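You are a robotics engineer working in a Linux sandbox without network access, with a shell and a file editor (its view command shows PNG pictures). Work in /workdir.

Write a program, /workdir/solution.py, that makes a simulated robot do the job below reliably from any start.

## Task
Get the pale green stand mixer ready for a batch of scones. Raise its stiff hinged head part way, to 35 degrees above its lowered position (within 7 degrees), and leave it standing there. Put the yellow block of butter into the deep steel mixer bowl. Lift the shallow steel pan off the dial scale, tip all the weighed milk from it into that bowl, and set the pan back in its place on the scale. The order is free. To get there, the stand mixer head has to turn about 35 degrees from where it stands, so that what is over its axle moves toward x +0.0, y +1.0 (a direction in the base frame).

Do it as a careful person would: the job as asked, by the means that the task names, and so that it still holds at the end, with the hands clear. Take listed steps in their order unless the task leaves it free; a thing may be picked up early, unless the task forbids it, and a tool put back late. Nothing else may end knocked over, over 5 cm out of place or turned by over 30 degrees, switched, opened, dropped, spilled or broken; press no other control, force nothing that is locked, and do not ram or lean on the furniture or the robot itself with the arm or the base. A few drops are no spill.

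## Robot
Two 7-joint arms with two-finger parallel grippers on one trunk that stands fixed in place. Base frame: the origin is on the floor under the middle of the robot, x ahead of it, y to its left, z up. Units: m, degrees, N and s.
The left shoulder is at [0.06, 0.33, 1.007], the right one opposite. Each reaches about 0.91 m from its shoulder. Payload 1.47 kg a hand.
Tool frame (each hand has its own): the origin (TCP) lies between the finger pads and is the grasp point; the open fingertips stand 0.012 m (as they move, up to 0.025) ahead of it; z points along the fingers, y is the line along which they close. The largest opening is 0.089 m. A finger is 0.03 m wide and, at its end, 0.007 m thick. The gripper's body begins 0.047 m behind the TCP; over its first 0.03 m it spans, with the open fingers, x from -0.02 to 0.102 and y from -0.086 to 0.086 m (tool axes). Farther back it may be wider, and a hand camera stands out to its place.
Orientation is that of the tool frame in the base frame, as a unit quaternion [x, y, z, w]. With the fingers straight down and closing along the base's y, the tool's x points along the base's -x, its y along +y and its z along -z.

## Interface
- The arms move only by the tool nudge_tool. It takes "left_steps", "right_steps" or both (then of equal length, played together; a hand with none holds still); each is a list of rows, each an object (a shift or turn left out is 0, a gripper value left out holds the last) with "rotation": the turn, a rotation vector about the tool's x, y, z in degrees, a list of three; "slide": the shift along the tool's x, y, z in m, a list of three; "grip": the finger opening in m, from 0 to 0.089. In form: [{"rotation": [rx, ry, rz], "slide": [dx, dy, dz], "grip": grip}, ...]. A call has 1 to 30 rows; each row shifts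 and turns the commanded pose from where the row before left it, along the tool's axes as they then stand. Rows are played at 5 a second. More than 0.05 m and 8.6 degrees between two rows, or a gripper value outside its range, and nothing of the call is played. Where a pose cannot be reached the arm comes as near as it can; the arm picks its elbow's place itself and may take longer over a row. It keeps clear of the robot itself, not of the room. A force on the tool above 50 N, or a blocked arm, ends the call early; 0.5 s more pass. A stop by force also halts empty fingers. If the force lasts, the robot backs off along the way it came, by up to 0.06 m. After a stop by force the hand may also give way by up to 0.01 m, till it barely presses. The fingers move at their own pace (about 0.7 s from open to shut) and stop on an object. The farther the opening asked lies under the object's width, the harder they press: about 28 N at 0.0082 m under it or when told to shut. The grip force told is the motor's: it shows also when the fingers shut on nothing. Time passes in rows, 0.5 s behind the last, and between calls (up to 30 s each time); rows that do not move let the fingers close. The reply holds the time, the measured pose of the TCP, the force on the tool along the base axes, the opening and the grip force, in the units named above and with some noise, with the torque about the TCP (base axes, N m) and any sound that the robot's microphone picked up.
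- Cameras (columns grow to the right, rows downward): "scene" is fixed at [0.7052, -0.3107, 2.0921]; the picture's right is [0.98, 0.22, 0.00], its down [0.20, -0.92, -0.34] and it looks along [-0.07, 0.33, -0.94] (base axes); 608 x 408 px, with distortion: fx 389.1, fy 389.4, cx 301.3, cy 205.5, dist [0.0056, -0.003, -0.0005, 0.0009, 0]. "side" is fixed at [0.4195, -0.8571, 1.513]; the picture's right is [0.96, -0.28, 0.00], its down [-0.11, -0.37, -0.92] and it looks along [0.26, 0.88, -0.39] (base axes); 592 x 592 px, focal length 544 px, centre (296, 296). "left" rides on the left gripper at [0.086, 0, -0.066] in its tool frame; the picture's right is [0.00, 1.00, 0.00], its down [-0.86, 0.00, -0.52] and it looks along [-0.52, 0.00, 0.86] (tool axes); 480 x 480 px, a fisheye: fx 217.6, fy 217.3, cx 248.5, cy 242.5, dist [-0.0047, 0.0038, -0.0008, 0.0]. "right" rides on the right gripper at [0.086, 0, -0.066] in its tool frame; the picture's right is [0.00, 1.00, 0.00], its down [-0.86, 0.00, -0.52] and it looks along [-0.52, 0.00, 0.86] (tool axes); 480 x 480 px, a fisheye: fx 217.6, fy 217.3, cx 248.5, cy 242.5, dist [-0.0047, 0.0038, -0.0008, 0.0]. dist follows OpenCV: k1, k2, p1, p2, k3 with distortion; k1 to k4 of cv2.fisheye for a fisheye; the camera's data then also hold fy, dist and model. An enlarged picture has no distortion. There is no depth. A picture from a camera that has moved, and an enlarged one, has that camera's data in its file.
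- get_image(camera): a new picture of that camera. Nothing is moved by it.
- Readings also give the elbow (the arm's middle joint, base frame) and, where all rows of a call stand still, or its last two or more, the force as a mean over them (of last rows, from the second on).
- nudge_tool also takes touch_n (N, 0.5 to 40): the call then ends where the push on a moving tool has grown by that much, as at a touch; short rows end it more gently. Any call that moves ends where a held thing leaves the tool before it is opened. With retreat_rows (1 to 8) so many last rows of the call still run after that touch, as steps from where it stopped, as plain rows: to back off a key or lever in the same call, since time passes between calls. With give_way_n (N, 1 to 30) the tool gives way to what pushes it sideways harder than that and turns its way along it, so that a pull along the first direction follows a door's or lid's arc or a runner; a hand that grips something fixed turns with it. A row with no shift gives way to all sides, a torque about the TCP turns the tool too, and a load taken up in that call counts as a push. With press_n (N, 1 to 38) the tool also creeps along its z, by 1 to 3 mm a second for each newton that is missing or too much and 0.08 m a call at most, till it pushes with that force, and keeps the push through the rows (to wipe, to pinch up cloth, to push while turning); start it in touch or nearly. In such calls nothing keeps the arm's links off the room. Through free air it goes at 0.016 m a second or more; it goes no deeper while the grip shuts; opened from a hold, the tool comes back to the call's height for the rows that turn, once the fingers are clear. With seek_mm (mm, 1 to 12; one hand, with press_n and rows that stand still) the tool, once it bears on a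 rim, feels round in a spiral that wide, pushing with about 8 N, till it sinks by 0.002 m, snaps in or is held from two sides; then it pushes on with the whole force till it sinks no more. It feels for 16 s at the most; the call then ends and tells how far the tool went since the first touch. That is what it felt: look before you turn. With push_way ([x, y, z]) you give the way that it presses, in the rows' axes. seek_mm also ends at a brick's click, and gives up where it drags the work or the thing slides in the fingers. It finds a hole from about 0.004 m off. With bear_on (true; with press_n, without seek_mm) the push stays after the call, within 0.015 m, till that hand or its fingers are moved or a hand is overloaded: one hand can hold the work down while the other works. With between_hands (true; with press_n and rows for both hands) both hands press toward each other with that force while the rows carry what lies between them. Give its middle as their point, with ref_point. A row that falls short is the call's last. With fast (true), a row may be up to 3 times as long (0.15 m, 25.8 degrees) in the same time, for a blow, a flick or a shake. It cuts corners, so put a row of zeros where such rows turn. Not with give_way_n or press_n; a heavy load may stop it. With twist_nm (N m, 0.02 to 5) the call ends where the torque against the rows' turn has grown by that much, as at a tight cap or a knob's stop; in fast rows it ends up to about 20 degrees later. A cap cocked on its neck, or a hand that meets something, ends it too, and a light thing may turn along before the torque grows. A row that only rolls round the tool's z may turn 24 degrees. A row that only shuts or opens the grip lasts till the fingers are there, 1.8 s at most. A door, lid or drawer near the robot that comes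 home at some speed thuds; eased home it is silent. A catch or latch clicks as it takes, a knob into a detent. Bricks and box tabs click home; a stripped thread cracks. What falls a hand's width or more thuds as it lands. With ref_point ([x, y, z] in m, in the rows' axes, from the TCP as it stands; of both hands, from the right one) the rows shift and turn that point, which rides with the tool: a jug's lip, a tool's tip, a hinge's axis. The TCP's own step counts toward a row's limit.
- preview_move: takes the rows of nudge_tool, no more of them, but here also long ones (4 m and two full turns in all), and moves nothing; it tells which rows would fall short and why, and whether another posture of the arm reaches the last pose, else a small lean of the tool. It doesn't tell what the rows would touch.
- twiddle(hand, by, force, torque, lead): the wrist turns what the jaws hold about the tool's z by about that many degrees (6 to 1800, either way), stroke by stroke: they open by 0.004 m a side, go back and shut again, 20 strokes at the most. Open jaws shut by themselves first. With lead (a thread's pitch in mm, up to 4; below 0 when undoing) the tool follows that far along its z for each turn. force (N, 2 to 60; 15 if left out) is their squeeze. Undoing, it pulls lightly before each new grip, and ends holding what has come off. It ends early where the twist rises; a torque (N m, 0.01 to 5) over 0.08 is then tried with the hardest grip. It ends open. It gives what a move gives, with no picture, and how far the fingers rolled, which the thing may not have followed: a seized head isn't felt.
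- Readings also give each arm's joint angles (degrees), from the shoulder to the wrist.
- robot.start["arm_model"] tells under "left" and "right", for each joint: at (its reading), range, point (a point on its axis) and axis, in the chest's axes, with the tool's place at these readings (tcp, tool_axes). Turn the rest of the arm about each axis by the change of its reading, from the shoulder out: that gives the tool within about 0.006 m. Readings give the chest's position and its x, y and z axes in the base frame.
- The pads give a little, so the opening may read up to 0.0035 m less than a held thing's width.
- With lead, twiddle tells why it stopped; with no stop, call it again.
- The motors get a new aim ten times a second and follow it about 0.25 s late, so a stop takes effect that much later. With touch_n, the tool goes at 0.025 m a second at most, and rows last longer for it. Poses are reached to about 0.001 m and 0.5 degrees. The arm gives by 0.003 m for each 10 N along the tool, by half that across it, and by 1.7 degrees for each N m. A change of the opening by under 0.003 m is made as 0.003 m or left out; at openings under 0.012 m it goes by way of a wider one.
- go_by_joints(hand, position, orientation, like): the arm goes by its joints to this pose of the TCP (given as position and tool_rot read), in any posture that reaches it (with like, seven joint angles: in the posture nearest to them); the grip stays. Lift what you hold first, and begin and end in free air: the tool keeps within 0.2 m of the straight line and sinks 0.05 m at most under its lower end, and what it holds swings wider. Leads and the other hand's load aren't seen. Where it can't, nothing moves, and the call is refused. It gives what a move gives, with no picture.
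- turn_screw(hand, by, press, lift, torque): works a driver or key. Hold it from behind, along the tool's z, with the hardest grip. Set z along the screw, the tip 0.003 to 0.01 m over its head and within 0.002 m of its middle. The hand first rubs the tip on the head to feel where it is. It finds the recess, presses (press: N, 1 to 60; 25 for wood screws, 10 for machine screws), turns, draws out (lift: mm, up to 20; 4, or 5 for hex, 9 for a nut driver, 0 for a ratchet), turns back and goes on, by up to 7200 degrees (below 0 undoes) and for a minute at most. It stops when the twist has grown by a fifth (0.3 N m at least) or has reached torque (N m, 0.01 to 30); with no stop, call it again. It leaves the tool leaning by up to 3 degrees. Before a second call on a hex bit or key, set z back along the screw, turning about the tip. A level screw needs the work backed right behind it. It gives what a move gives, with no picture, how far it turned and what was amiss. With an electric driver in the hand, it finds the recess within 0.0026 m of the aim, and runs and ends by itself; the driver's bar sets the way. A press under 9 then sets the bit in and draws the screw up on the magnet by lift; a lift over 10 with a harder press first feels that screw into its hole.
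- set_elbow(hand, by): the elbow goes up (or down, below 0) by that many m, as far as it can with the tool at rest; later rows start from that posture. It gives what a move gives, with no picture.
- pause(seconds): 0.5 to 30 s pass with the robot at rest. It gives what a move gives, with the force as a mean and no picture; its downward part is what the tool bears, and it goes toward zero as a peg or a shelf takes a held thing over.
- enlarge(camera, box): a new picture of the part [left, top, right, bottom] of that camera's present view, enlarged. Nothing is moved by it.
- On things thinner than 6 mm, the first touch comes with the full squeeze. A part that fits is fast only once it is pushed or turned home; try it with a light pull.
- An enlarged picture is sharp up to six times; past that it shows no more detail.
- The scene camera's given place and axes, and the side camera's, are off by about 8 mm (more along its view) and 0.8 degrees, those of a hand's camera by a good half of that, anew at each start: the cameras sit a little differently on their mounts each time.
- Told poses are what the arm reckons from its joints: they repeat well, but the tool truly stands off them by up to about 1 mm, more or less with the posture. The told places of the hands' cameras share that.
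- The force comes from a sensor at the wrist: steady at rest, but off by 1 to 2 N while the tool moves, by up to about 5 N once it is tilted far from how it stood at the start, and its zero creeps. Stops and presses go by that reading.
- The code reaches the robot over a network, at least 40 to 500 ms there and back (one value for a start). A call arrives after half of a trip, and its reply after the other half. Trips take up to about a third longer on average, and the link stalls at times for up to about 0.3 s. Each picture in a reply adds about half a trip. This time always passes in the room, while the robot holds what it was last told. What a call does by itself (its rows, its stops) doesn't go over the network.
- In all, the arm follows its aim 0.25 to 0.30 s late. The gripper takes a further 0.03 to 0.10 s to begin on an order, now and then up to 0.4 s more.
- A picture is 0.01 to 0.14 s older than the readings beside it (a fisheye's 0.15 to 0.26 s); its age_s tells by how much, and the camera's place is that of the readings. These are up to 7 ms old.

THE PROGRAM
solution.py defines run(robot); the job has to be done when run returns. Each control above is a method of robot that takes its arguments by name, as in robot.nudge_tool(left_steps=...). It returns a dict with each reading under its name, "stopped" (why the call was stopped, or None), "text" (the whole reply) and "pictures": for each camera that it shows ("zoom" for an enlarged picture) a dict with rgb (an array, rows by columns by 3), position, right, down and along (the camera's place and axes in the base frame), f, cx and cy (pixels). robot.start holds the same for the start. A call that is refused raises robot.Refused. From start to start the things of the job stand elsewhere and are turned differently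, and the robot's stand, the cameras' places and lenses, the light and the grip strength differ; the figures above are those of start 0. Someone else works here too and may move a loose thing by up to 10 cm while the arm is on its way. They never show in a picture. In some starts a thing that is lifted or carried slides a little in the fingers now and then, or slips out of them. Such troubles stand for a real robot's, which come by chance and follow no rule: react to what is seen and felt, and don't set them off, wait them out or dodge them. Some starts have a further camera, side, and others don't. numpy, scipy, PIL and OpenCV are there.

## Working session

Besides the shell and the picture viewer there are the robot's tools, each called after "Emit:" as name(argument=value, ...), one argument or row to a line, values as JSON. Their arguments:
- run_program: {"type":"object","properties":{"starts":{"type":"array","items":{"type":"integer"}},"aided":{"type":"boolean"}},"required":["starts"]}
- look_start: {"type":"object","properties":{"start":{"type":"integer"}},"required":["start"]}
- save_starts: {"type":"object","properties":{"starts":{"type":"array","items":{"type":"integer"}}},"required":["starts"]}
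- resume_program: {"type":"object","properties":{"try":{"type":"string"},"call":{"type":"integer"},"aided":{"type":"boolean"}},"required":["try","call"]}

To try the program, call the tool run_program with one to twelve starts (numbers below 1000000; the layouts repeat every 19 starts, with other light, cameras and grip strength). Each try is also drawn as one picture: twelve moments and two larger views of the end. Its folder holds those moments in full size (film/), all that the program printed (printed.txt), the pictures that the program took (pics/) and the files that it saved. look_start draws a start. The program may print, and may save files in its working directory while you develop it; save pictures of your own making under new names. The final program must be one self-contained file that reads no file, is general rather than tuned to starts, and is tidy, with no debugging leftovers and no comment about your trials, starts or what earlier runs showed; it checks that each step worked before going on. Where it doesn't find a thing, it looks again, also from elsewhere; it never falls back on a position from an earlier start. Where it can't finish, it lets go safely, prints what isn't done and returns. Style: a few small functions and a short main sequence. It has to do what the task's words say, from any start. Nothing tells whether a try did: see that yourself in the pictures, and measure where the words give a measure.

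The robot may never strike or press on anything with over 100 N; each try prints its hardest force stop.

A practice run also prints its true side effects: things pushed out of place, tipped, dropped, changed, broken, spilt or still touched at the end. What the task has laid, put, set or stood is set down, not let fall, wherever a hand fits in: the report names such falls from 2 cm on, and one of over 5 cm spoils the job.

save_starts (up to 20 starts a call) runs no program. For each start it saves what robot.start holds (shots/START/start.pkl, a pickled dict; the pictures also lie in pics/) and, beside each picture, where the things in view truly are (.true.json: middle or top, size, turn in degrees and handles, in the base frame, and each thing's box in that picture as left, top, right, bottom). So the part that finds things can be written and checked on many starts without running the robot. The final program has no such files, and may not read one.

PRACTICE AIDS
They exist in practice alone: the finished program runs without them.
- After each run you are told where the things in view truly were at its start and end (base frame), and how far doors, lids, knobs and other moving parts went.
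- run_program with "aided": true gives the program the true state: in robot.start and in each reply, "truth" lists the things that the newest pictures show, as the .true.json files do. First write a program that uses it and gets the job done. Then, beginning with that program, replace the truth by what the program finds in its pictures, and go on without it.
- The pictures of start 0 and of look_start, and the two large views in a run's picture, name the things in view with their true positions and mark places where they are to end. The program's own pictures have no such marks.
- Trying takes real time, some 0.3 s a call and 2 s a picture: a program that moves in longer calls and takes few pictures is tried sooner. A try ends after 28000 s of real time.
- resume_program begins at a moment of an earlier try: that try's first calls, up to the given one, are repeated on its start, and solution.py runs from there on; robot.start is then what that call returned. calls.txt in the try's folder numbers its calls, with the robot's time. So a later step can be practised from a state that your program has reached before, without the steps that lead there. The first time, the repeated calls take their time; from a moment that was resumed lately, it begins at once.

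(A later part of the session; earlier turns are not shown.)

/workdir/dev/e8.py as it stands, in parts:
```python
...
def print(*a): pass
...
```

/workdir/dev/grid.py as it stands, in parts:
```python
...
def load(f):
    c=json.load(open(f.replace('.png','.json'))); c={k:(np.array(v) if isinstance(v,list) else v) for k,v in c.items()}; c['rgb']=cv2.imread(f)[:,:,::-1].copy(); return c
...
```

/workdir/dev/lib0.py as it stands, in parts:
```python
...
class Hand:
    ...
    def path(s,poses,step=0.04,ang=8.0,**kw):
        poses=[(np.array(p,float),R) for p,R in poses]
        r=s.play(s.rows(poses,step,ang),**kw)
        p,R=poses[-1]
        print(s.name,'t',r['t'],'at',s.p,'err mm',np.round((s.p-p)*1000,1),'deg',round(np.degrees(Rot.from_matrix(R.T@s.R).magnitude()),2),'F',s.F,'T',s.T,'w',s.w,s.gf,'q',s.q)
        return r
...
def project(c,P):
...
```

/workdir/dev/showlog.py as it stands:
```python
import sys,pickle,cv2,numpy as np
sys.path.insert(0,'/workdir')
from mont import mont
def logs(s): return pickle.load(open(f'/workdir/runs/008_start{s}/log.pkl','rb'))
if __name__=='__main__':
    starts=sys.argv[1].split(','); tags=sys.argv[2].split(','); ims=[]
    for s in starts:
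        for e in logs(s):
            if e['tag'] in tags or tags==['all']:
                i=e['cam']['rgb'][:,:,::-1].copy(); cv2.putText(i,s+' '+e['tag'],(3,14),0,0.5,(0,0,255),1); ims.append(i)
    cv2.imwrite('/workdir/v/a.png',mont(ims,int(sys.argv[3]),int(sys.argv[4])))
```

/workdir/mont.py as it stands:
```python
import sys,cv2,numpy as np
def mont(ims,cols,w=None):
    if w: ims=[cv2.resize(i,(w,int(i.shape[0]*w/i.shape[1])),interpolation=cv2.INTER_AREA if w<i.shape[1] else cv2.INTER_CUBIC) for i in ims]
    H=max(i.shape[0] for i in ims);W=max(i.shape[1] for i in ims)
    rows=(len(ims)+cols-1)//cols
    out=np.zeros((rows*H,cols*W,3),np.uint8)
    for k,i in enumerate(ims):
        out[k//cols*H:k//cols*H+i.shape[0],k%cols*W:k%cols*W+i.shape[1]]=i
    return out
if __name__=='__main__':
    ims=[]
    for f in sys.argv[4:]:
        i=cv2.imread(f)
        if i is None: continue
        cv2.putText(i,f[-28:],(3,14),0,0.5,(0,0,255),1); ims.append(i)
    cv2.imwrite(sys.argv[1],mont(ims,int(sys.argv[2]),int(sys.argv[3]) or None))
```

View /workdir/v/a.png

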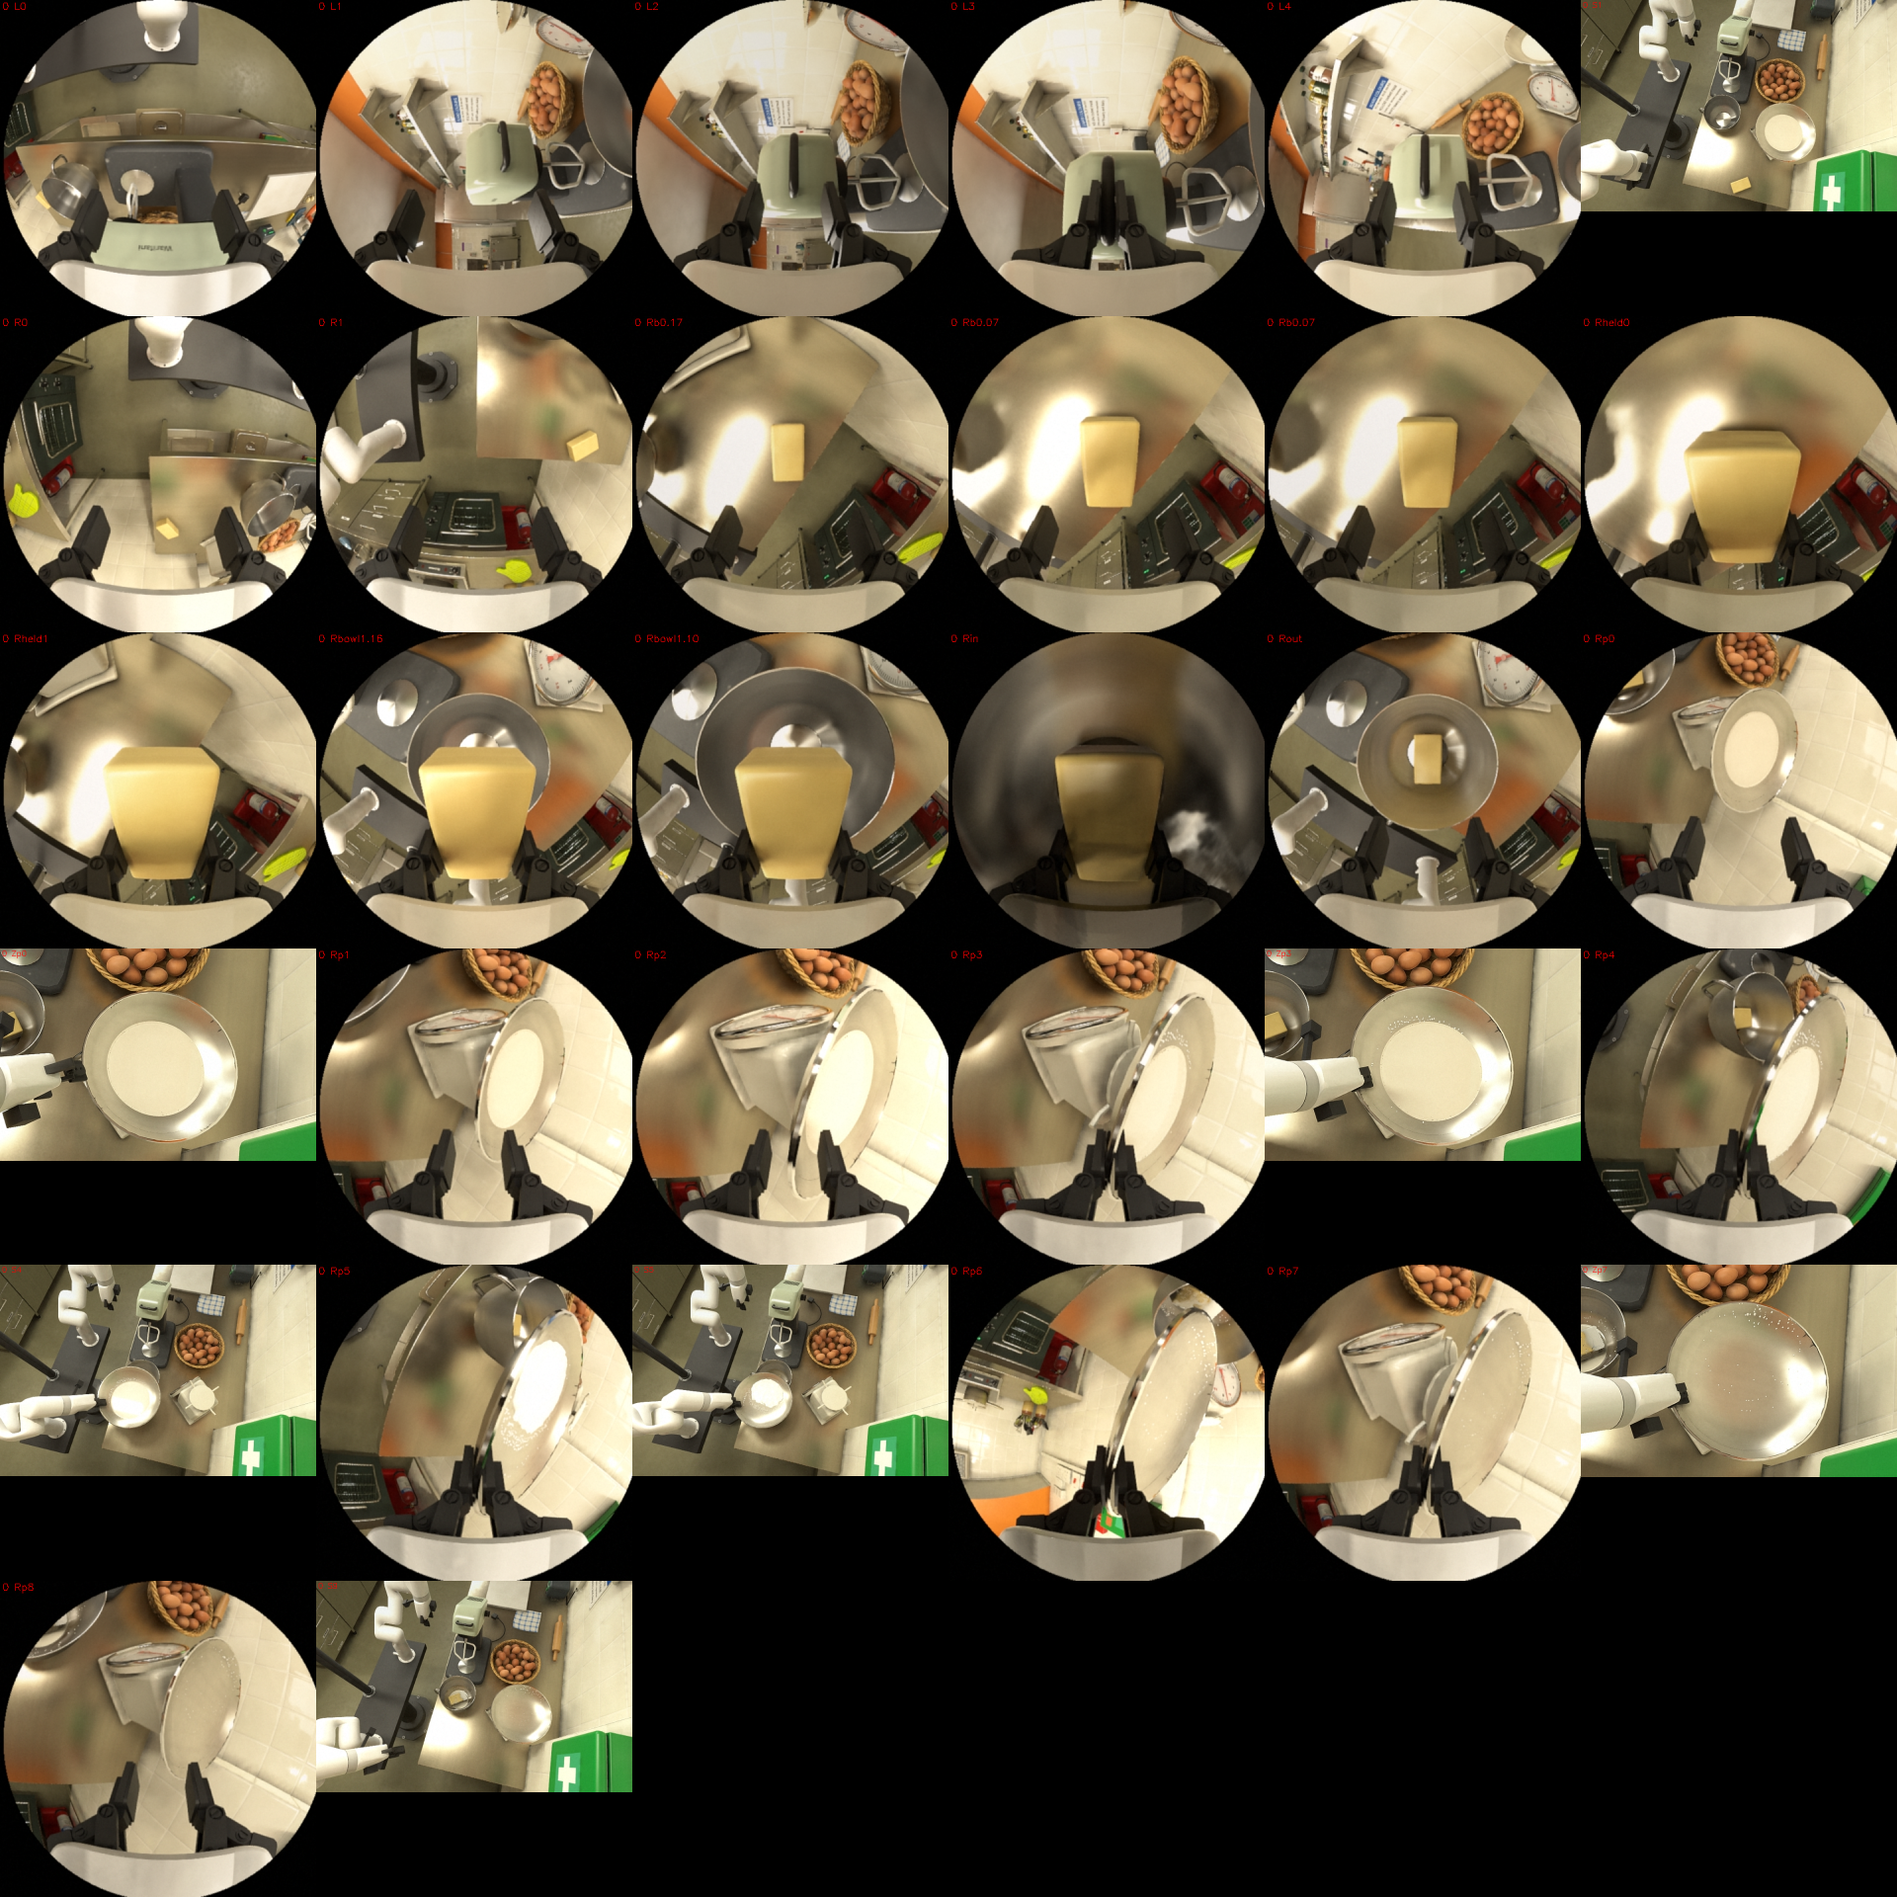

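```bash
cd /workdir && cat > dev/t1.py <<'E'
import sys; sys.path.insert(0,'/workdir/dev')
from showlog import *
from lib0 import project
ims=[]
for s,tag in [(0,'R0'),(5,'R0'),(0,'Rp0'),(0,'Rp1'),(7,'Rp0'),(7,'L1')]:
    e=[e for e in logs(s) if e['tag']==tag][0]; c=e['cam']
    k=4; im=cv2.resize(c['rgb'][260:430,40:440,::-1],None,fx=k,fy=k,interpolation=cv2.INTER_CUBIC)
    im=(255*(im/255.)**0.6).astype(np.uint8)
    w=e['w']; tip=0.012+np.sqrt(0.055**2-(0.0355-(0.089-w)/2)**2)-0.042
    for sg in(-1,1):
        for a,b in [((.015,0,0),(.015,0,-.03)),((.015,0,0),(-.015,0,0)),((-.015,0,0),(-.015,0,-.03)),((.015,0,0),(.015,.007,0)),((.015,.007,0),(.015,.007,-.03))]:
            P=np.linspace(a,b,12)+[0,w/2,tip]; P[:,1]*=sg
            uv=(project(c,P@e['R'].T+e['p'])-[40,260])*k
            for u in uv: cv2.circle(im,tuple(int(x) for x in u),1,(0,0,255),-1)
    print(s,tag,w,((c['position']-e['p'])@e['R']).round(4),c['cx'],c['cy'],c['f'])
    ims.append(im)
cv2.imwrite('v/a.png',mont(ims,2,1000))
E
python3 dev/t1.py
```

```text
0 R0 0.0887 [ 0.0866  0.0005 -0.0657] 248.5 242.5 217.6
5 R0 0.0887 [ 0.0867  0.0005 -0.0645] 248.5 242.5 217.6
0 Rp0 0.066 [ 0.0873 -0.0004 -0.0659] 248.5 242.5 217.6
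0 Rp1 0.04 [ 0.0879 -0.0006 -0.065 ] 248.5 242.5 217.6
7 Rp0 0.0666 [ 0.0869 -0.0009 -0.066 ] 248.5 242.5 217.6
7 L1 0.089 [ 0.0862  0.0016 -0.0659] 248.5 242.5 217.6
```

View /workdir/v/a.png

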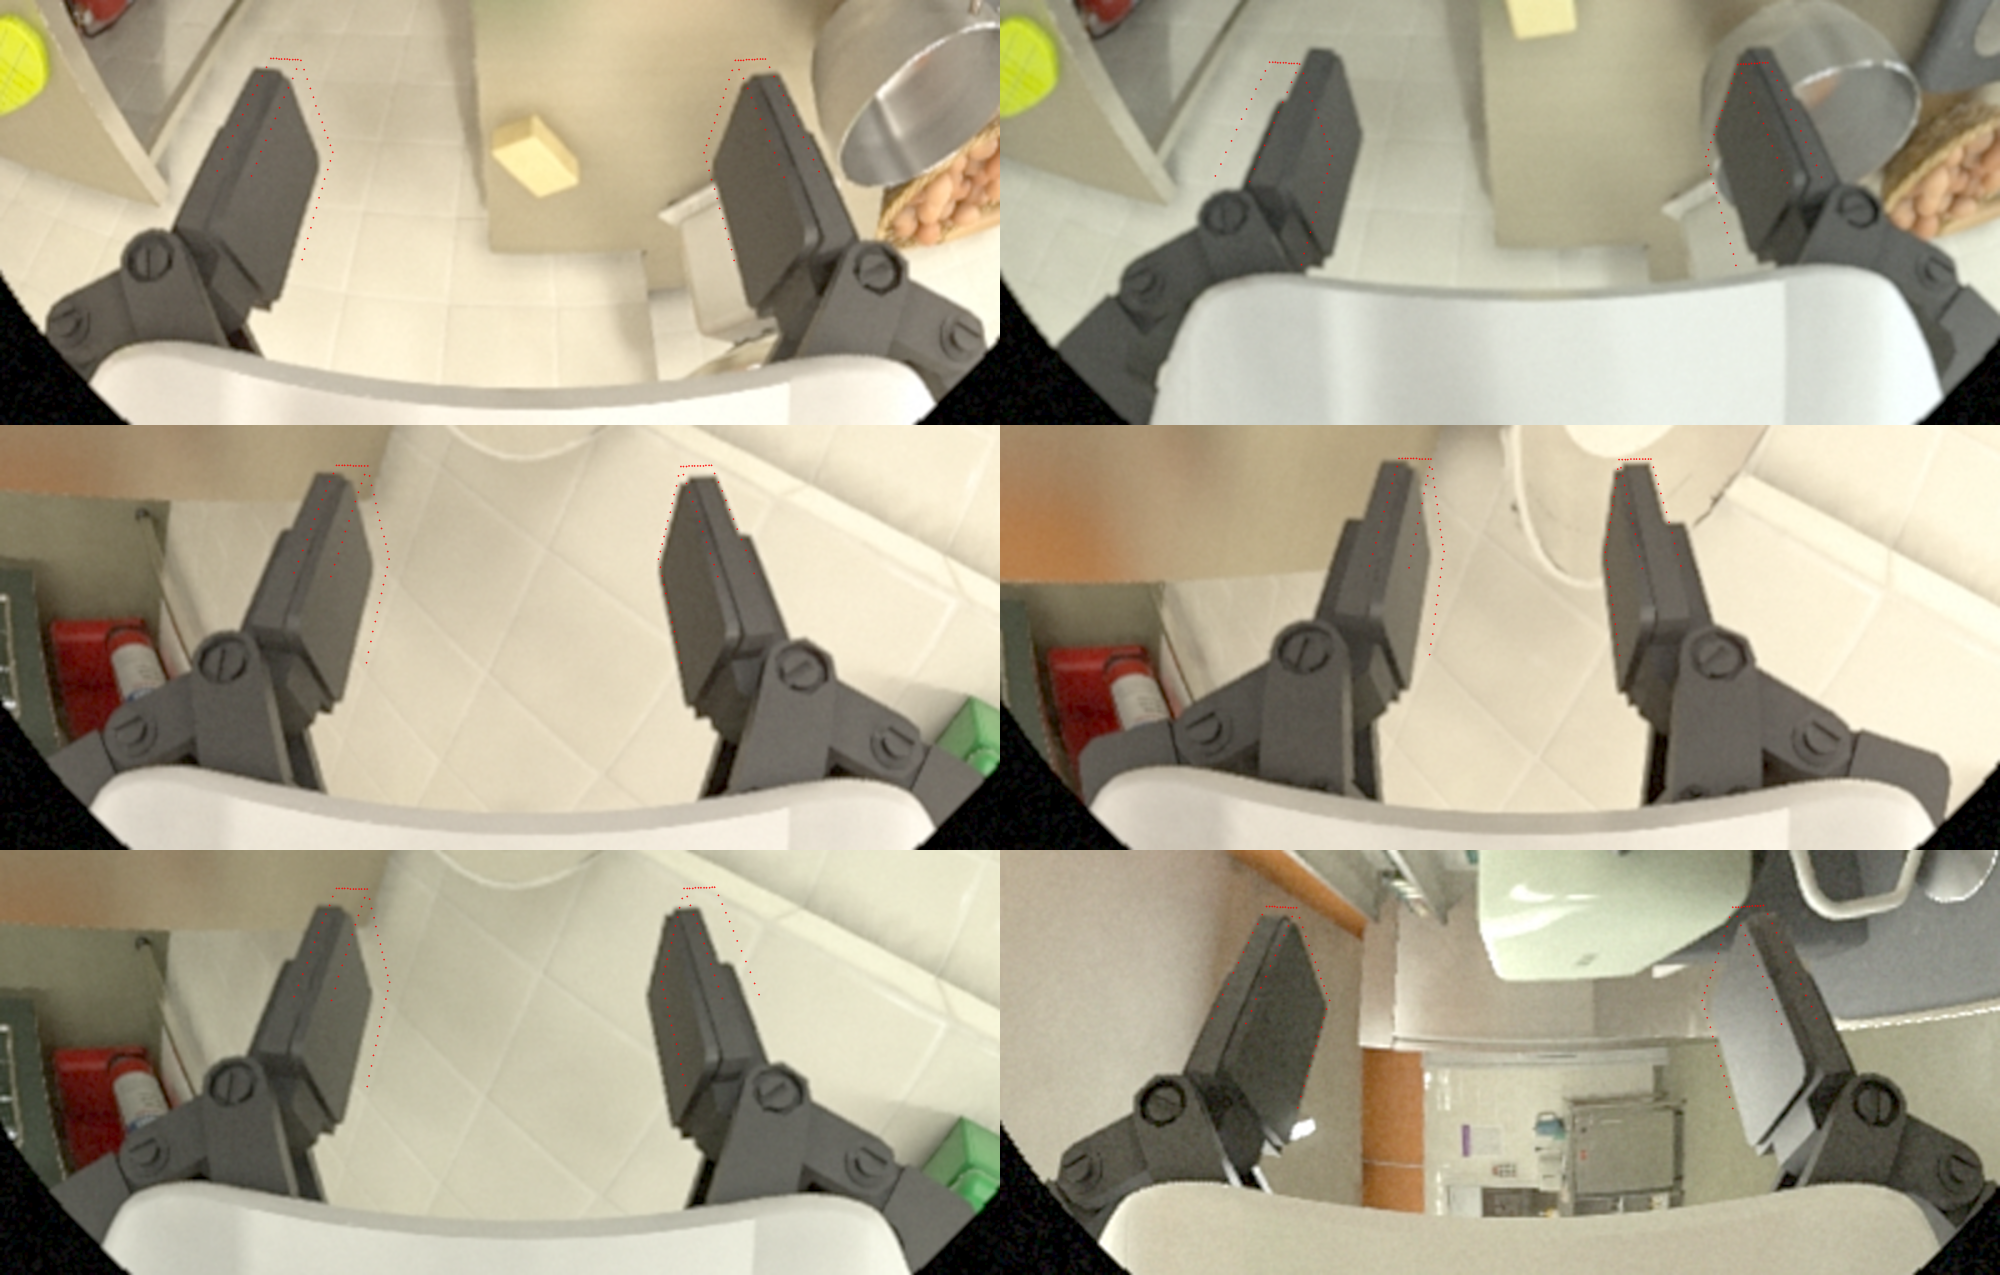

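```bash
cd /workdir && cat > dev/per.py <<'E'
import cv2
import numpy as np
from scipy.spatial.transform import Rotation

UP = np.array([0.0, 0.0, 1.0])

def heading(deg):
    a = np.radians(deg)
    return np.stack([np.cos(a), np.sin(a), 0 * a], -1)

class View:
    """A picture that tells its colours and edges at points of the room."""

    def __init__(self, picture, shift=0.0):
        self.lens = picture
        self.eye = np.array(picture["position"]) + shift
        self.axes = np.array([picture[k] for k in ("right", "down", "along")]).T
        self.lab = cv2.GaussianBlur(cv2.cvtColor(np.float32(picture["rgb"]) / 255, cv2.COLOR_RGB2LAB), (0, 0), 0.8)
        gx, gy = (cv2.Sobel(self.lab, -1, *d, scale=1 / 8) for d in ((1, 0), (0, 1)))
        xx, yy, xy = (gx * gx).sum(2), (gy * gy).sum(2), (gx * gy).sum(2)
        edges = np.dstack([yy - xx, -2 * xy]) / (xx + yy + 2.0 ** 2)[..., None]
        self.edges = (cv2.GaussianBlur(edges, (0, 0), 0.8) + cv2.GaussianBlur(edges, (0, 0), 3)) / 2

    def pixels(self, points):
        x, y, z = np.moveaxis((points - self.eye) @ self.axes, -1, 0)
        lens, r = self.lens, np.hypot(x, y) + 1e-9
        k = lens.get("dist", [0] * 4)
        if lens.get("model") == "fisheye":
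            a = np.arctan2(r, z)
            out = a * (1 + a * a * (k[0] + a * a * (k[1] + a * a * k[2])))
        else:
            a = r / np.maximum(z, 1e-3)
            out = a * (1 + a * a * (k[0] + a * a * k[1]))
        return np.stack([lens["cx"] - 0.5 + lens["f"] * out * x / r,
                         lens["cy"] - 0.5 + lens.get("fy", lens["f"]) * out * y / r], -1).astype(np.float32)

    def read(self, layer, points):
        return cv2.remap(layer, self.pixels(points), None, cv2.INTER_LINEAR)

    def outline(self, lines):
        """How well edges run along these polylines (trials x lines x points x 3): 0 to 1."""
        uv = self.pixels(lines)
        step = np.diff(uv, axis=2).reshape(len(uv), -1, 2)
        middle = ((uv[:, :, 1:] + uv[:, :, :-1]) / 2).reshape(step.shape)
        seen = cv2.remap(self.edges, middle, None, cv2.INTER_LINEAR)
        twice = 2 * np.arctan2(step[..., 1], step[..., 0])
        return (seen[..., 0] * np.cos(twice) + seen[..., 1] * np.sin(twice)).mean(1)

def search(score, centre, reach, count=2000):
    """The best-scoring numbers within reach of centre, and their score."""
    rng, reach = np.random.default_rng(0), np.array(reach, float)
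    trials = centre + reach * rng.uniform(-1, 1, (count, len(reach)))
    step = 1.5 * reach / count ** (1 / np.count_nonzero(reach))
    for _ in range(10):
        scores = score(trials)
        best = trials[np.argsort(-scores)[:15]]
        trials = np.r_[best, np.repeat(best, 15, 0) + step * rng.normal(size=(225, len(reach)))]
        step *= 0.7
    return best[0], scores.max()

def finger_lines(width):
    tip = np.sqrt(0.055 ** 2 - (width / 2 - 0.009) ** 2) - 0.030
    corners = np.array([[.015, .007, -.014], [.015, .007, 0], [.015, 0, 0], [-.015, 0, 0], [-.015, 0, -.034]])
    lines = np.linspace(corners[:-1], corners[1:], 8, axis=1) + [0, width / 2, tip]
    return np.r_[lines, lines * [1, -1, 1]]
E
cat > dev/t2.py <<'E'
import sys,time; sys.path.insert(0,'/workdir/dev')
from showlog import *
from per import *
np.set_printoptions(precision=1,suppress=True,linewidth=200)
STARTS=[0,1,5,7,8,11,14,15,17,18]
def mount(s,hand):
    S=pickle.load(open(f'/workdir/shots/{s}/start.pkl','rb')); c=S['pictures'][hand]
    R=Rotation.from_quat(S[hand+'_tool_rot']).as_matrix(); A=np.array([c[k] for k in('right','down','along')]).T
    return (np.array(c['position'])-S[hand+'_position'])@A, A.T@R
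def calib(es,m):
    vs=[(View(e['cam']),e['w']) for e in es]
    def score(T):
        return np.mean([v.outline(v.eye+(finger_lines(w)@m[1].T-m[0]-T[:,None,None])@v.axes.T) for v,w in vs],0)
    return search(score,np.zeros(3),[.012,.012,.02],3000)
if __name__=='__main__':
  for s in STARTS:
    L=logs(s)
    for hand,tags in (('left',['L0','L1','L2','L4']),('right',['R0','R1','Rb0.17','Rout','Rp0','Rp1'])):
        m=mount(s,hand); es=[e for e in L if e['tag'] in tags]
        t=time.time(); a=calib(es,m); t=time.time()-t
        print(s,hand,m[0]*1000,a[0]*1000,'%.2f'%a[1],'|',*['%s%.2f'%(r[0]*1000,r[1]) for r in [calib([e],m) for e in es]],'%.1f'%t)
E
python3 dev/t2.py
```

```text
0 left [   0.1  -40.3 -100.9] [ 3.1 -0.9  6. ] 0.47 | [ 3.2 -0.6  6.2]0.51 [ 3.2 -0.6  5.5]0.44 [ 3.1 -1.3  6. ]0.45 [ 3.1 -1.2  6.4]0.51 0.3
0 right [   0.6  -40.5 -101. ] [ 0.6 -0.9  7.4] 0.53 | [ 0.6 -0.8  7.4]0.67 [ 0.9 -1.1  8.6]0.37 [ 0.7 -0.7  7.2]0.33 [ 0.6 -0.9  7.1]0.50 [ 0.6 -1.   7.1]0.67 [ 0.7 -0.9  7.1]0.68 0.2
1 left [  -0.   -40.  -100.8] [-4.4 -4.7 17.4] 0.49 | [-4.4 -4.5 17.3]0.53 [-4.2 -4.3 17.5]0.48 [-4.4 -4.9 17.5]0.46 [-4.4 -4.8 18. ]0.51 0.1
1 right [  -0.7  -40.6 -101.3] [ 2.5 -1.   5.4] 0.54 | [ 2.6 -0.9  5.5]0.64 [ 2.6 -1.   6. ]0.40 [ 2.7 -0.8  5.1]0.36 [ 2.5 -1.1  5.3]0.51 [ 2.5 -1.1  5.1]0.67 [ 2.5 -1.   5.2]0.67 0.2
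5 left [  -0.4  -40.5 -100.6] [-0.8  3.5  5.9] 0.49 | [-0.9  3.7  5.9]0.57 [-0.8  3.7  5.4]0.40 [-0.8  3.4  5.9]0.50 [-0.9  3.3  6.2]0.51 0.1
5 right [  0.5 -41.  -99.9] [-5.1  1.6 -9.6] 0.54 | [-5.1  1.6 -9.9]0.63 [-3.4  2.4 -5. ]0.33 [-5.2  1.7 -9.3]0.50 [ -5.1   1.4 -10.3]0.48 [ -5.1   1.5 -10.1]0.67 [-5.   1.5 -9.8]0.65 0.2
7 left [  -0.   -40.2 -101. ] [ 0.6 -0.3  4.5] 0.46 | [ 0.5 -0.1  4.8]0.53 [ 0.6 -0.3  4. ]0.42 [ 0.5 -0.6  5.5]0.43 [ 0.6 -0.7  4.7]0.51 0.2
7 right [  -0.2  -40.6 -101.6] [ 3.2 -3.2  2.1] 0.52 | [ 3.2 -3.2  2.1]0.64 [ 3.4 -3.1  2.7]0.38 [ 3.1 -3.   1.9]0.42 [ 3.3 -3.3  1.6]0.42 [ 3.2 -3.3  1.8]0.66 [ 3.2 -3.1  2.5]0.63 0.2
8 left [   0.1  -39.9 -100.7] [-1.3 -3.6  5.9] 0.49 | [-1.4 -3.4  6.2]0.54 [-1.1 -3.2  5.5]0.44 [-1.2 -3.8  5.9]0.48 [-1.5 -3.8  6.3]0.53 0.1
8 right [  -0.8  -40.  -101.1] [-0.   2.4  0.2] 0.57 | [-0.1  2.4  0. ]0.62 [0.2 2.4 0.5]0.39 [-0.   2.3 -0. ]0.57 [-0.1  2.4  0.4]0.54 [-0.1  2.4 -0.4]0.66 [-0.   2.3  0.5]0.66 0.2
11 left [   0.2  -40.1 -100.5] [-1.6  0.7 11.2] 0.49 | [-1.6  0.8 11.3]0.60 [-1.5  1.  10.5]0.40 [-1.5  0.6 11.3]0.48 [-1.6  0.5 12.2]0.51 0.1
11 right [   0.5  -39.2 -100.2] [ 0.4 -2.6 14.2] 0.55 | [ 0.3 -2.5 14.3]0.63 [ 0.4 -2.3 14.2]0.56 [ 0.5 -2.4 14.4]0.53 [ 0.3 -3.1 13.6]0.33 [ 0.4 -2.6 13.8]0.67 [ 0.4 -2.4 14.2]0.62 0.2
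14 left [  -0.4  -39.8 -100.8] [-1.9  1.2 -1.6] 0.46 | [-1.9  1.4 -1.7]0.56 [-1.8  1.7 -2.2]0.37 [-1.9  0.9 -0.5]0.44 [-1.9  0.8 -1.2]0.51 0.1
14 right [ -0.4 -40.5 -99.8] [ -3.4  -0.  -10.1] 0.53 | [ -3.5   0.  -10.3]0.61 [-3.3  0.1 -9.8]0.31 [ -3.4   0.1 -10.1]0.47 [ -3.4  -0.3 -10.1]0.50 [-3.4 -0.  -9.9]0.65 [-3.3 -0.1 -9.3]0.63 0.2
15 left [  -0.4  -40.2 -100.6] [ 5.  -1.1  2.9] 0.51 | [ 4.9 -0.9  3.2]0.58 [ 5.1 -0.8  2.6]0.42 [ 4.9 -1.4  2.7]0.49 [ 5.  -1.4  3.8]0.58 0.2
15 right [  -0.4  -40.9 -101.7] [4.8 4.1 1.3] 0.54 | [4.7 4.2 0.9]0.63 [4.8 4.1 1.8]0.45 [4.4 3.5 2.4]0.30 [4.9 4.2 1.3]0.54 [4.8 4.2 1.2]0.68 [4.9 4.  1.2]0.68 0.2
17 left [  -0.   -40.  -100.6] [-2.1  0.5  3.6] 0.47 | [-2.   0.7  3.6]0.50 [-2.   0.7  3.2]0.41 [-2.   0.5  4.2]0.48 [-2.2  0.2  3.7]0.52 0.1
17 right [  -0.4  -40.5 -101.1] [ 9.2 -2.7  8. ] 0.56 | [ 9.1 -2.7  7.9]0.64 [ 9.2 -2.7  8.4]0.38 [ 9.1 -2.6  8. ]0.49 [ 9.2 -2.6  7.8]0.54 [ 9.2 -2.7  7.8]0.66 [ 9.3 -2.6  7.9]0.64 0.2
18 left [   0.   -40.1 -100.7] [ 1.4 -1.   0.4] 0.49 | [ 1.4 -0.8  0.6]0.57 [ 1.4 -0.7  0.3]0.40 [ 1.5 -1.1  0.9]0.49 [ 1.3 -1.4  0.1]0.50 0.2
18 right [  -1.1  -39.7 -100.9] [ 0.3 -1.6  0.8] 0.53 | [ 0.3 -1.5  0.8]0.61 [ 0.5 -1.7  1.6]0.35 [ 0.3 -1.6  0.9]0.48 [ 0.3 -1.6  0.4]0.45 [ 0.3 -1.6  0.3]0.65 [ 0.4 -1.5  0.5]0.64 0.2
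```

```bash
cd /workdir && cat > dev/t3.py <<'E'
import sys,time,glob,json; sys.path.insert(0,'/workdir/dev')
from t2 import *
print(np.mean([mount(s,h)[1] for s in range(19) for h in('left','right')],0).round(4).tolist(), np.mean([mount(s,h)[0] for s in range(19) for h in('left','right')],0)*1000)
def scene(s):
    S=pickle.load(open(f'/workdir/shots/{s}/start.pkl','rb')); T={}
    for f in glob.glob(f'/workdir/shots/{s}/pics/*.true.json'):
        for t in json.load(open(f))['things']: T[t['name']]=t
    return S,T
ims=[]
for s in range(19):
    S,T=scene(s); v=View(S['pictures']['scene'])
    b=np.array(T['butter']['centre'])+[0,0,.018]; h=np.array(T['stand mixer head']['centre'])+[0,0,.06]
    ax=np.array(T['stand mixer head']['axis']); back=np.cross(ax,UP)
    p=np.array(T['scale pan']['centre'])
    print(s,'butter',v.read(v.lab,b[None,None])[0,0],'head',v.read(v.lab,(h-0.03*back)[None,None])[0,0],'milk',v.read(v.lab,p[None,None])[0,0],'mean',v.lab.mean((0,1)))
    A,B=np.meshgrid(np.arange(-.25,.25,.001),np.arange(.13,-.13,-.001))
    P=np.array(T['stand mixer head']['centre'])*[1,1,0]+[0,0,1.24]+A[...,None]*back+B[...,None]*ax
    im=v.read(S['pictures']['scene']['rgb'][:,:,::-1].copy(),P)
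    for a in range(0,500,50):
        for b in range(30,260,50): cv2.circle(im,(a,b),1,(0,0,255),-1)
    ims.append(im)
cv2.imwrite('v/a.png',mont(ims,4))
E
python3 dev/t3.py
```

```text
[[-0.0001, 1.0, -0.0007], [-0.8561, -0.0004, -0.5169], [-0.5169, 0.0006, 0.8561]] [  -0.1  -40.2 -100.7]
0 butter [82.6  0.5 47.7] head [79.7 -8.5 20.3] milk [93.7 -1.9 20.9] mean [57.1 -3.8 18.1]
1 butter [80.8 -4.2 41.9] head [ 87.1 -10.9  13.6] milk [94.  -4.  10.8] mean [51.  -2.9 12.5]
2 butter [81.6 -1.1 46.8] head [ 82.2 -10.4  19.4] milk [92.1 -3.  20.4] mean [50.5 -3.7 16.1]
3 butter [83.3 -1.5 49.8] head [ 79.9 -10.9  21.7] milk [94.6 -4.  25.2] mean [49.5 -2.5 17.4]
4 butter [82.8 -0.6 47.8] head [ 86.3 -10.   20.4] milk [96.5 -3.6 19.9] mean [50.9 -3.4 17.1]
5 butter [83.5  3.2 49.3] head [79.3 -6.2 21.7] milk [88.5  2.  23.7] mean [49.2  0.9 16.5]
6 butter [70.5  2.3 44.2] head [75.4 -7.8 19.6] milk [86.  -1.  21.1] mean [51.2 -1.8 16.6]
7 butter [77.5  0.6 45.9] head [75.1 -8.7 21. ] milk [85.1 -0.9 22.8] mean [46.8 -0.8 16. ]
8 butter [75.7  2.5 45.3] head [79.9 -7.4 20.7] milk [91.5 -1.4 20.2] mean [48.5 -2.1 17.6]
9 butter [88.6 -2.6 48.9] head [ 91.8 -10.   22.5] milk [97.6 -4.5 19.6] mean [53.4 -4.1 18.8]
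10 butter [77.   2.6 44.7] head [88.2 -8.9 24.7] milk [97.7 -6.  23.6] mean [54.2 -1.4 18.7]
11 butter [79.3  0.7 47.4] head [ 81.  -10.3  20.8] milk [89.3 -1.6 21.9] mean [50.  -3.5 17.7]
12 butter [80.3 -2.2 37.5] head [79.5 -9.6 10. ] milk [90.  -2.5 11.1] mean [46.5 -3.8 10.8]
13 butter [83.9  2.6 51.3] head [80.5 -6.9 24.4] milk [90.8  1.6 26.3] mean [50.2  0.7 18. ]
14 butter [66.1 -1.4 38.3] head [66.8 -8.2 13.8] milk [75.6 -2.4 15.7] mean [45.1 -3.4 12.2]
15 butter [81.2 -0.6 47.1] head [79.5 -8.5 19.6] milk [92.9 -3.1 18.4] mean [52.5 -0.4 15.5]
16 butter [92.  -3.1 40.5] head [84.4 -6.7 21.1] milk [96.1 -1.9 17.6] mean [54.1  0.8 16.8]
17 butter [83.1  0.2 46. ] head [78.6 -7.5 21.1] milk [90.6 -0.6 21.2] mean [48.1 -2.2 18.1]
18 butter [76.4 -0.6 40.8] head [72.5 -7.8 17.7] milk [82.1 -1.7 19.8] mean [46.1 -0.6 14.3]
```

View /workdir/v/a.png

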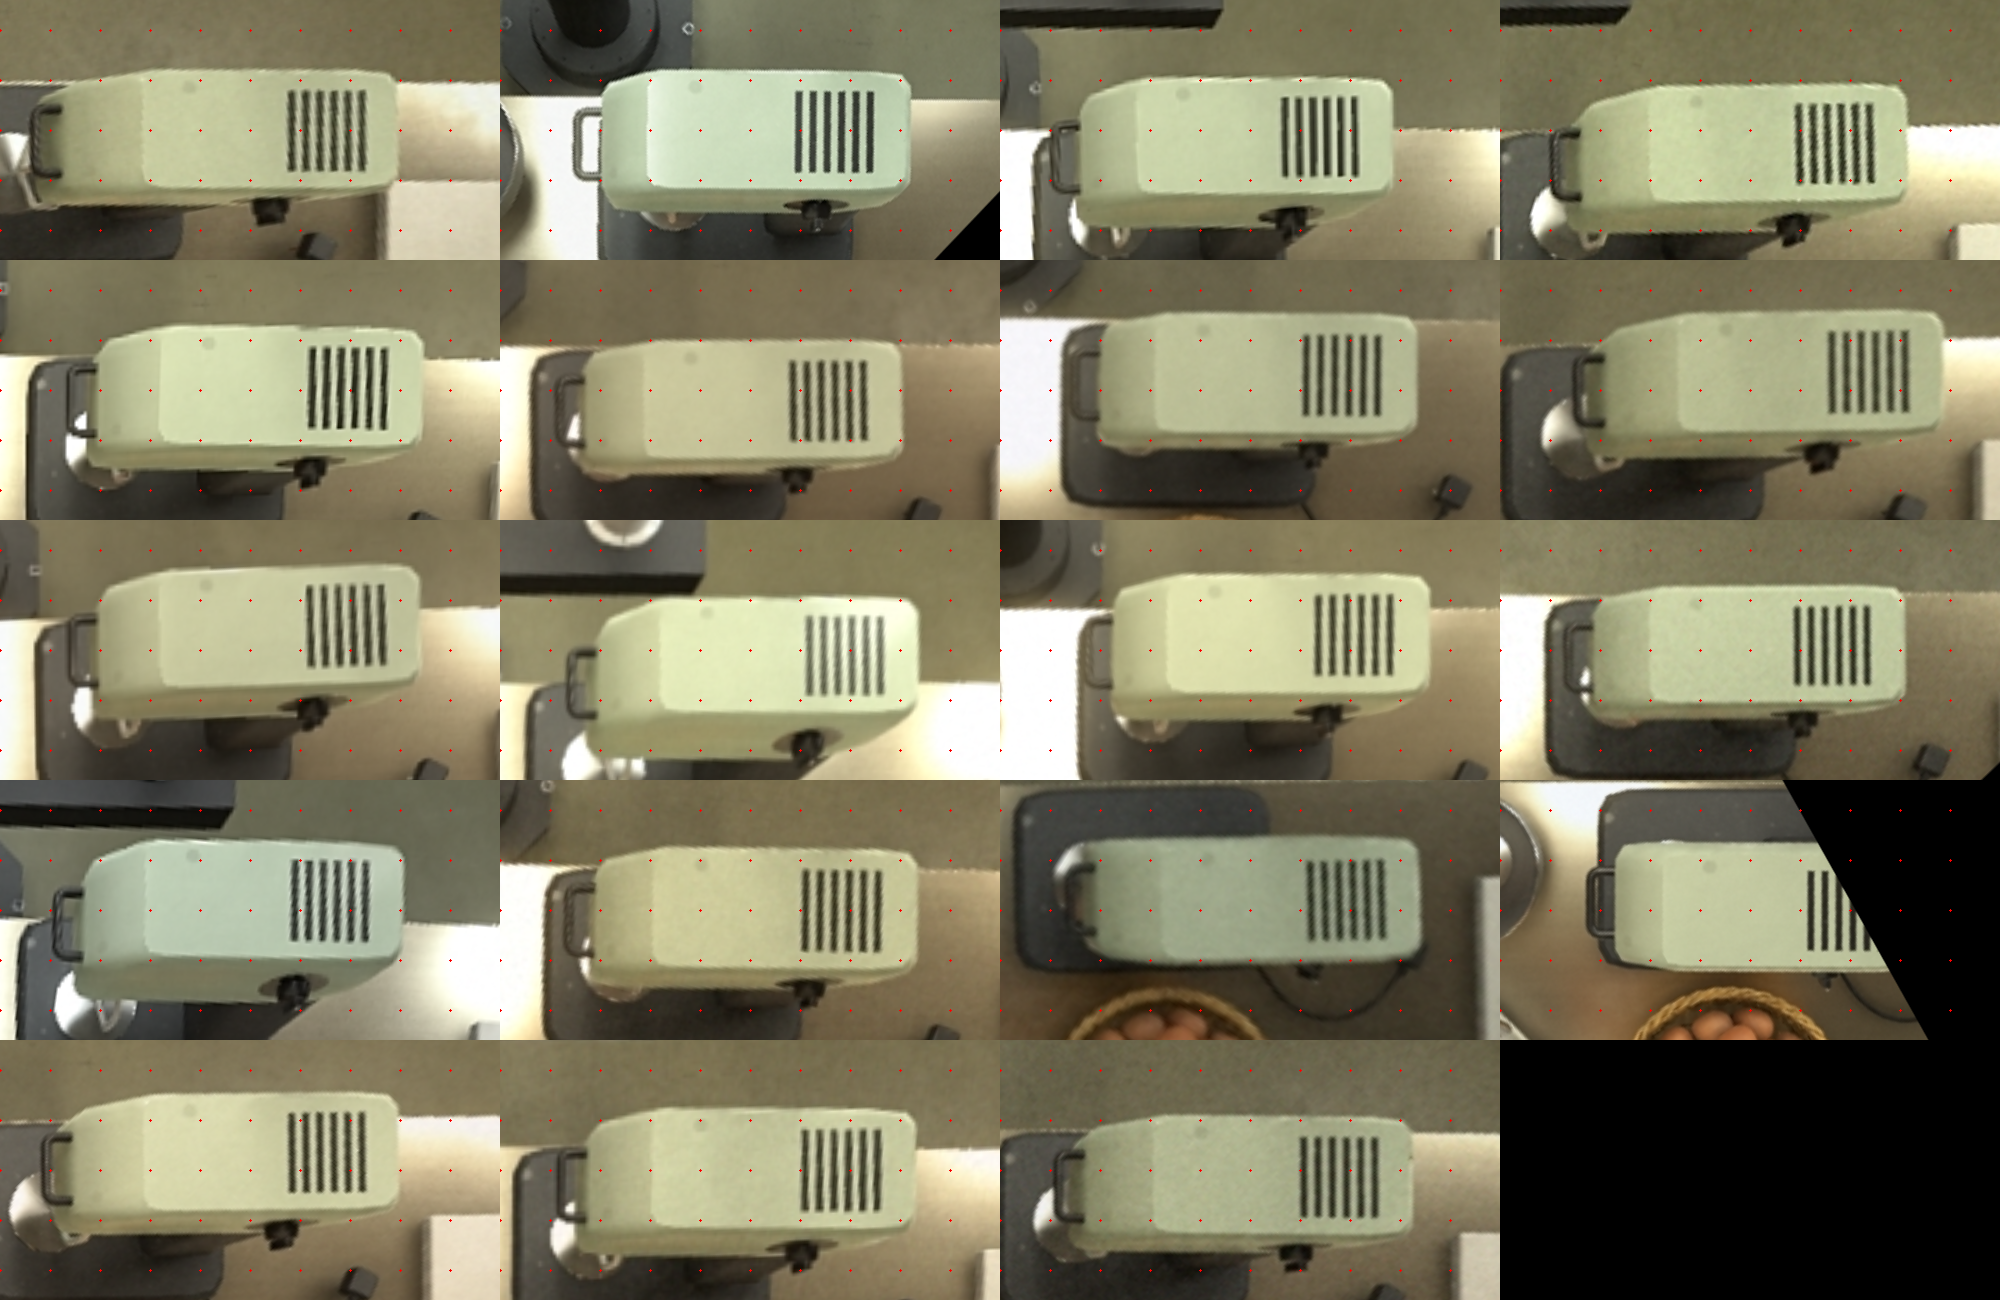

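```bash
cd /workdir && cat >> dev/per.py <<'E'

MOUNT = np.array([0.086, 0.0, -0.066])
LENS_AXES = Rotation.from_euler("y", -31.12, degrees=True).as_matrix() @ np.array([[0, 1, 0], [-1, 0, 0], [0, 0, 1.0]]).T

def lens_error(shots):
    views = [(View(p), w) for p, w in shots]
    def score(errors):
        return np.mean([v.outline(v.eye + ((finger_lines(w) - MOUNT) @ LENS_AXES - errors[:, None, None]) @ v.axes.T) for v, w in views], 0)
    return search(score, 0, [.016, .016, .028], 6000)
E
cat > dev/data.py <<'E'
import sys,time,glob,json,os; sys.path.insert(0,'/workdir/dev')
from showlog import *
from per import *
np.set_printoptions(precision=1,suppress=True,linewidth=220)
STARTS=[0,1,5,7,8,11,14,15,17,18]
def scene(s):
    S=pickle.load(open(f'/workdir/shots/{s}/start.pkl','rb')); T={}
    for f in glob.glob(f'/workdir/shots/{s}/pics/*.true.json'):
        for t in json.load(open(f))['things']: T[t['name']]=t
    return S,T
def hand_views(s):
    L=logs(s); out={}; err={}
    for h,tags in(('L',['L0','L1']),('R',['R0','R1'])):
        err[h]=lens_error([(e['cam'],e['w']) for e in L if e['tag'] in tags])[0]
    for e in L:
        c=e['cam']; A=np.array([c[k] for k in('right','down','along')]).T
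        e['view']=View(c,A@err[e['tag'][0]]) if e['tag'][0] in 'LR' else View(c); out[e['tag']]=e
    return out
def draw(view,lines,k=3,box=None,col=(0,0,255)):
    im=cv2.resize(view.lens['rgb'][:,:,::-1],None,fx=k,fy=k,interpolation=cv2.INTER_CUBIC)
    uv=(view.pixels(lines.reshape(1,-1,3))[0]+.5)*k
    for u in uv: cv2.circle(im,(int(u[0]),int(u[1])),1,col,-1)
    if box:
        c=uv.mean(0).astype(int); x0=int(np.clip(c[0]-box,0,im.shape[1]-2*box)); y0=int(np.clip(c[1]-box,0,im.shape[0]-2*box)); im=im[y0:y0+2*box,x0:x0+2*box]
    return im
def bowlc(T):
    b=T['mixer bowl']; c=np.array(b['centre']); a=np.radians(b['yaw']); return np.array([c[0]-0.0185*np.cos(a),c[1]-0.0185*np.sin(a),1.05])
E
cat > dev/t4.py <<'E'
from data import *
print(LENS_AXES.T.round(4).tolist())
ims=[]
for s in (0,1,5,11):
    V=hand_views(s); h=scene(s)[1]['stand mixer head']; H=np.array(h['handles'][0]); ax=np.array(h['axis']); back=np.cross(ax,UP)
    for tag in('L0','L1','L2'):
        c=np.array([H-.035*ax+.03*back,H-.035*ax,H+.035*ax,H+.035*ax+.03*back]); lines=np.linspace(c[:-1],c[1:],8,axis=1)
        v=V[tag]['view']; ims.append(draw(v,lines,3,240))
        print(s,tag,v.read(v.lab,np.array([[H,H+.02*UP+.03*back,H-.02*UP+.03*back]]))[0].tolist())
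cv2.imwrite('v/a.png',mont(ims,3))
E
python3 dev/t4.py
```

```text
[[0.0, 1.0, 0.0], [-0.8561, 0.0, -0.5168], [-0.5168, 0.0, 0.8561]]
0 L0 [[13.339665412902832, 0.41017264127731323, 4.561986923217773], [68.30813598632812, -5.170438766479492, 17.38591766357422], [17.9891357421875, -0.8367690443992615, 6.981329917907715]]
0 L1 [[15.863176345825195, 0.9563236236572266, 6.962896347045898], [68.64778137207031, -5.212246417999268, 20.552188873291016], [41.754615783691406, -3.728168487548828, 16.808876037597656]]
0 L2 [[14.75149917602539, 1.0958365201950073, 6.765944480895996], [64.58811950683594, -4.46557092666626, 19.925153732299805], [41.992088317871094, -3.9813435077667236, 16.535289764404297]]
1 L0 [[15.946586608886719, -1.7033753395080566, 1.3591184616088867], [23.334754943847656, -1.6424843072891235, 2.2463488578796387], [21.652023315429688, -1.3318803310394287, 1.6342737674713135]]
1 L1 [[19.561647415161133, -1.106844425201416, 4.281339168548584], [81.60090637207031, -12.035353660583496, 14.764145851135254], [48.8843994140625, -8.850717544555664, 12.618742942810059]]
1 L2 [[13.774173736572266, -0.5642930865287781, 4.369906425476074], [71.04080200195312, -10.649694442749023, 13.266489028930664], [44.38066101074219, -8.2423734664917, 12.182429313659668]]
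5 L0 [[12.717534065246582, 0.932680070400238, 5.533334732055664], [57.297218322753906, 0.7412794828414917, 13.415417671203613], [13.992454528808594, 0.4338705837726593, 6.090705394744873]]
5 L1 [[18.438142776489258, 1.0290223360061646, 7.45784330368042], [70.5571517944336, -5.074207305908203, 22.871990203857422], [43.800392150878906, -3.063542127609253, 17.260337829589844]]
5 L2 [[19.138336181640625, 2.2733864784240723, 7.30389404296875], [76.12459564208984, -4.509444713592529, 24.043697357177734], [48.82084274291992, -3.670787811279297, 19.08819580078125]]
11 L0 [[30.648008346557617, -0.5433951020240784, 6.405516147613525], [49.668392181396484, -0.20328707993030548, 9.550168991088867], [32.95211410522461, -3.0665323734283447, 8.989374160766602]]
11 L1 [[15.625896453857422, 0.11382211744785309, 4.313153266906738], [67.05072021484375, -7.015768051147461, 14.105327606201172], [40.88437271118164, -4.884316921234131, 11.32416820526123]]
11 L2 [[14.074110984802246, 0.3389188051223755, 4.03434944152832], [68.1672592163086, -6.390161514282227, 14.7020263671875], [44.71308898925781, -5.598564147949219, 12.337366104125977]]
```

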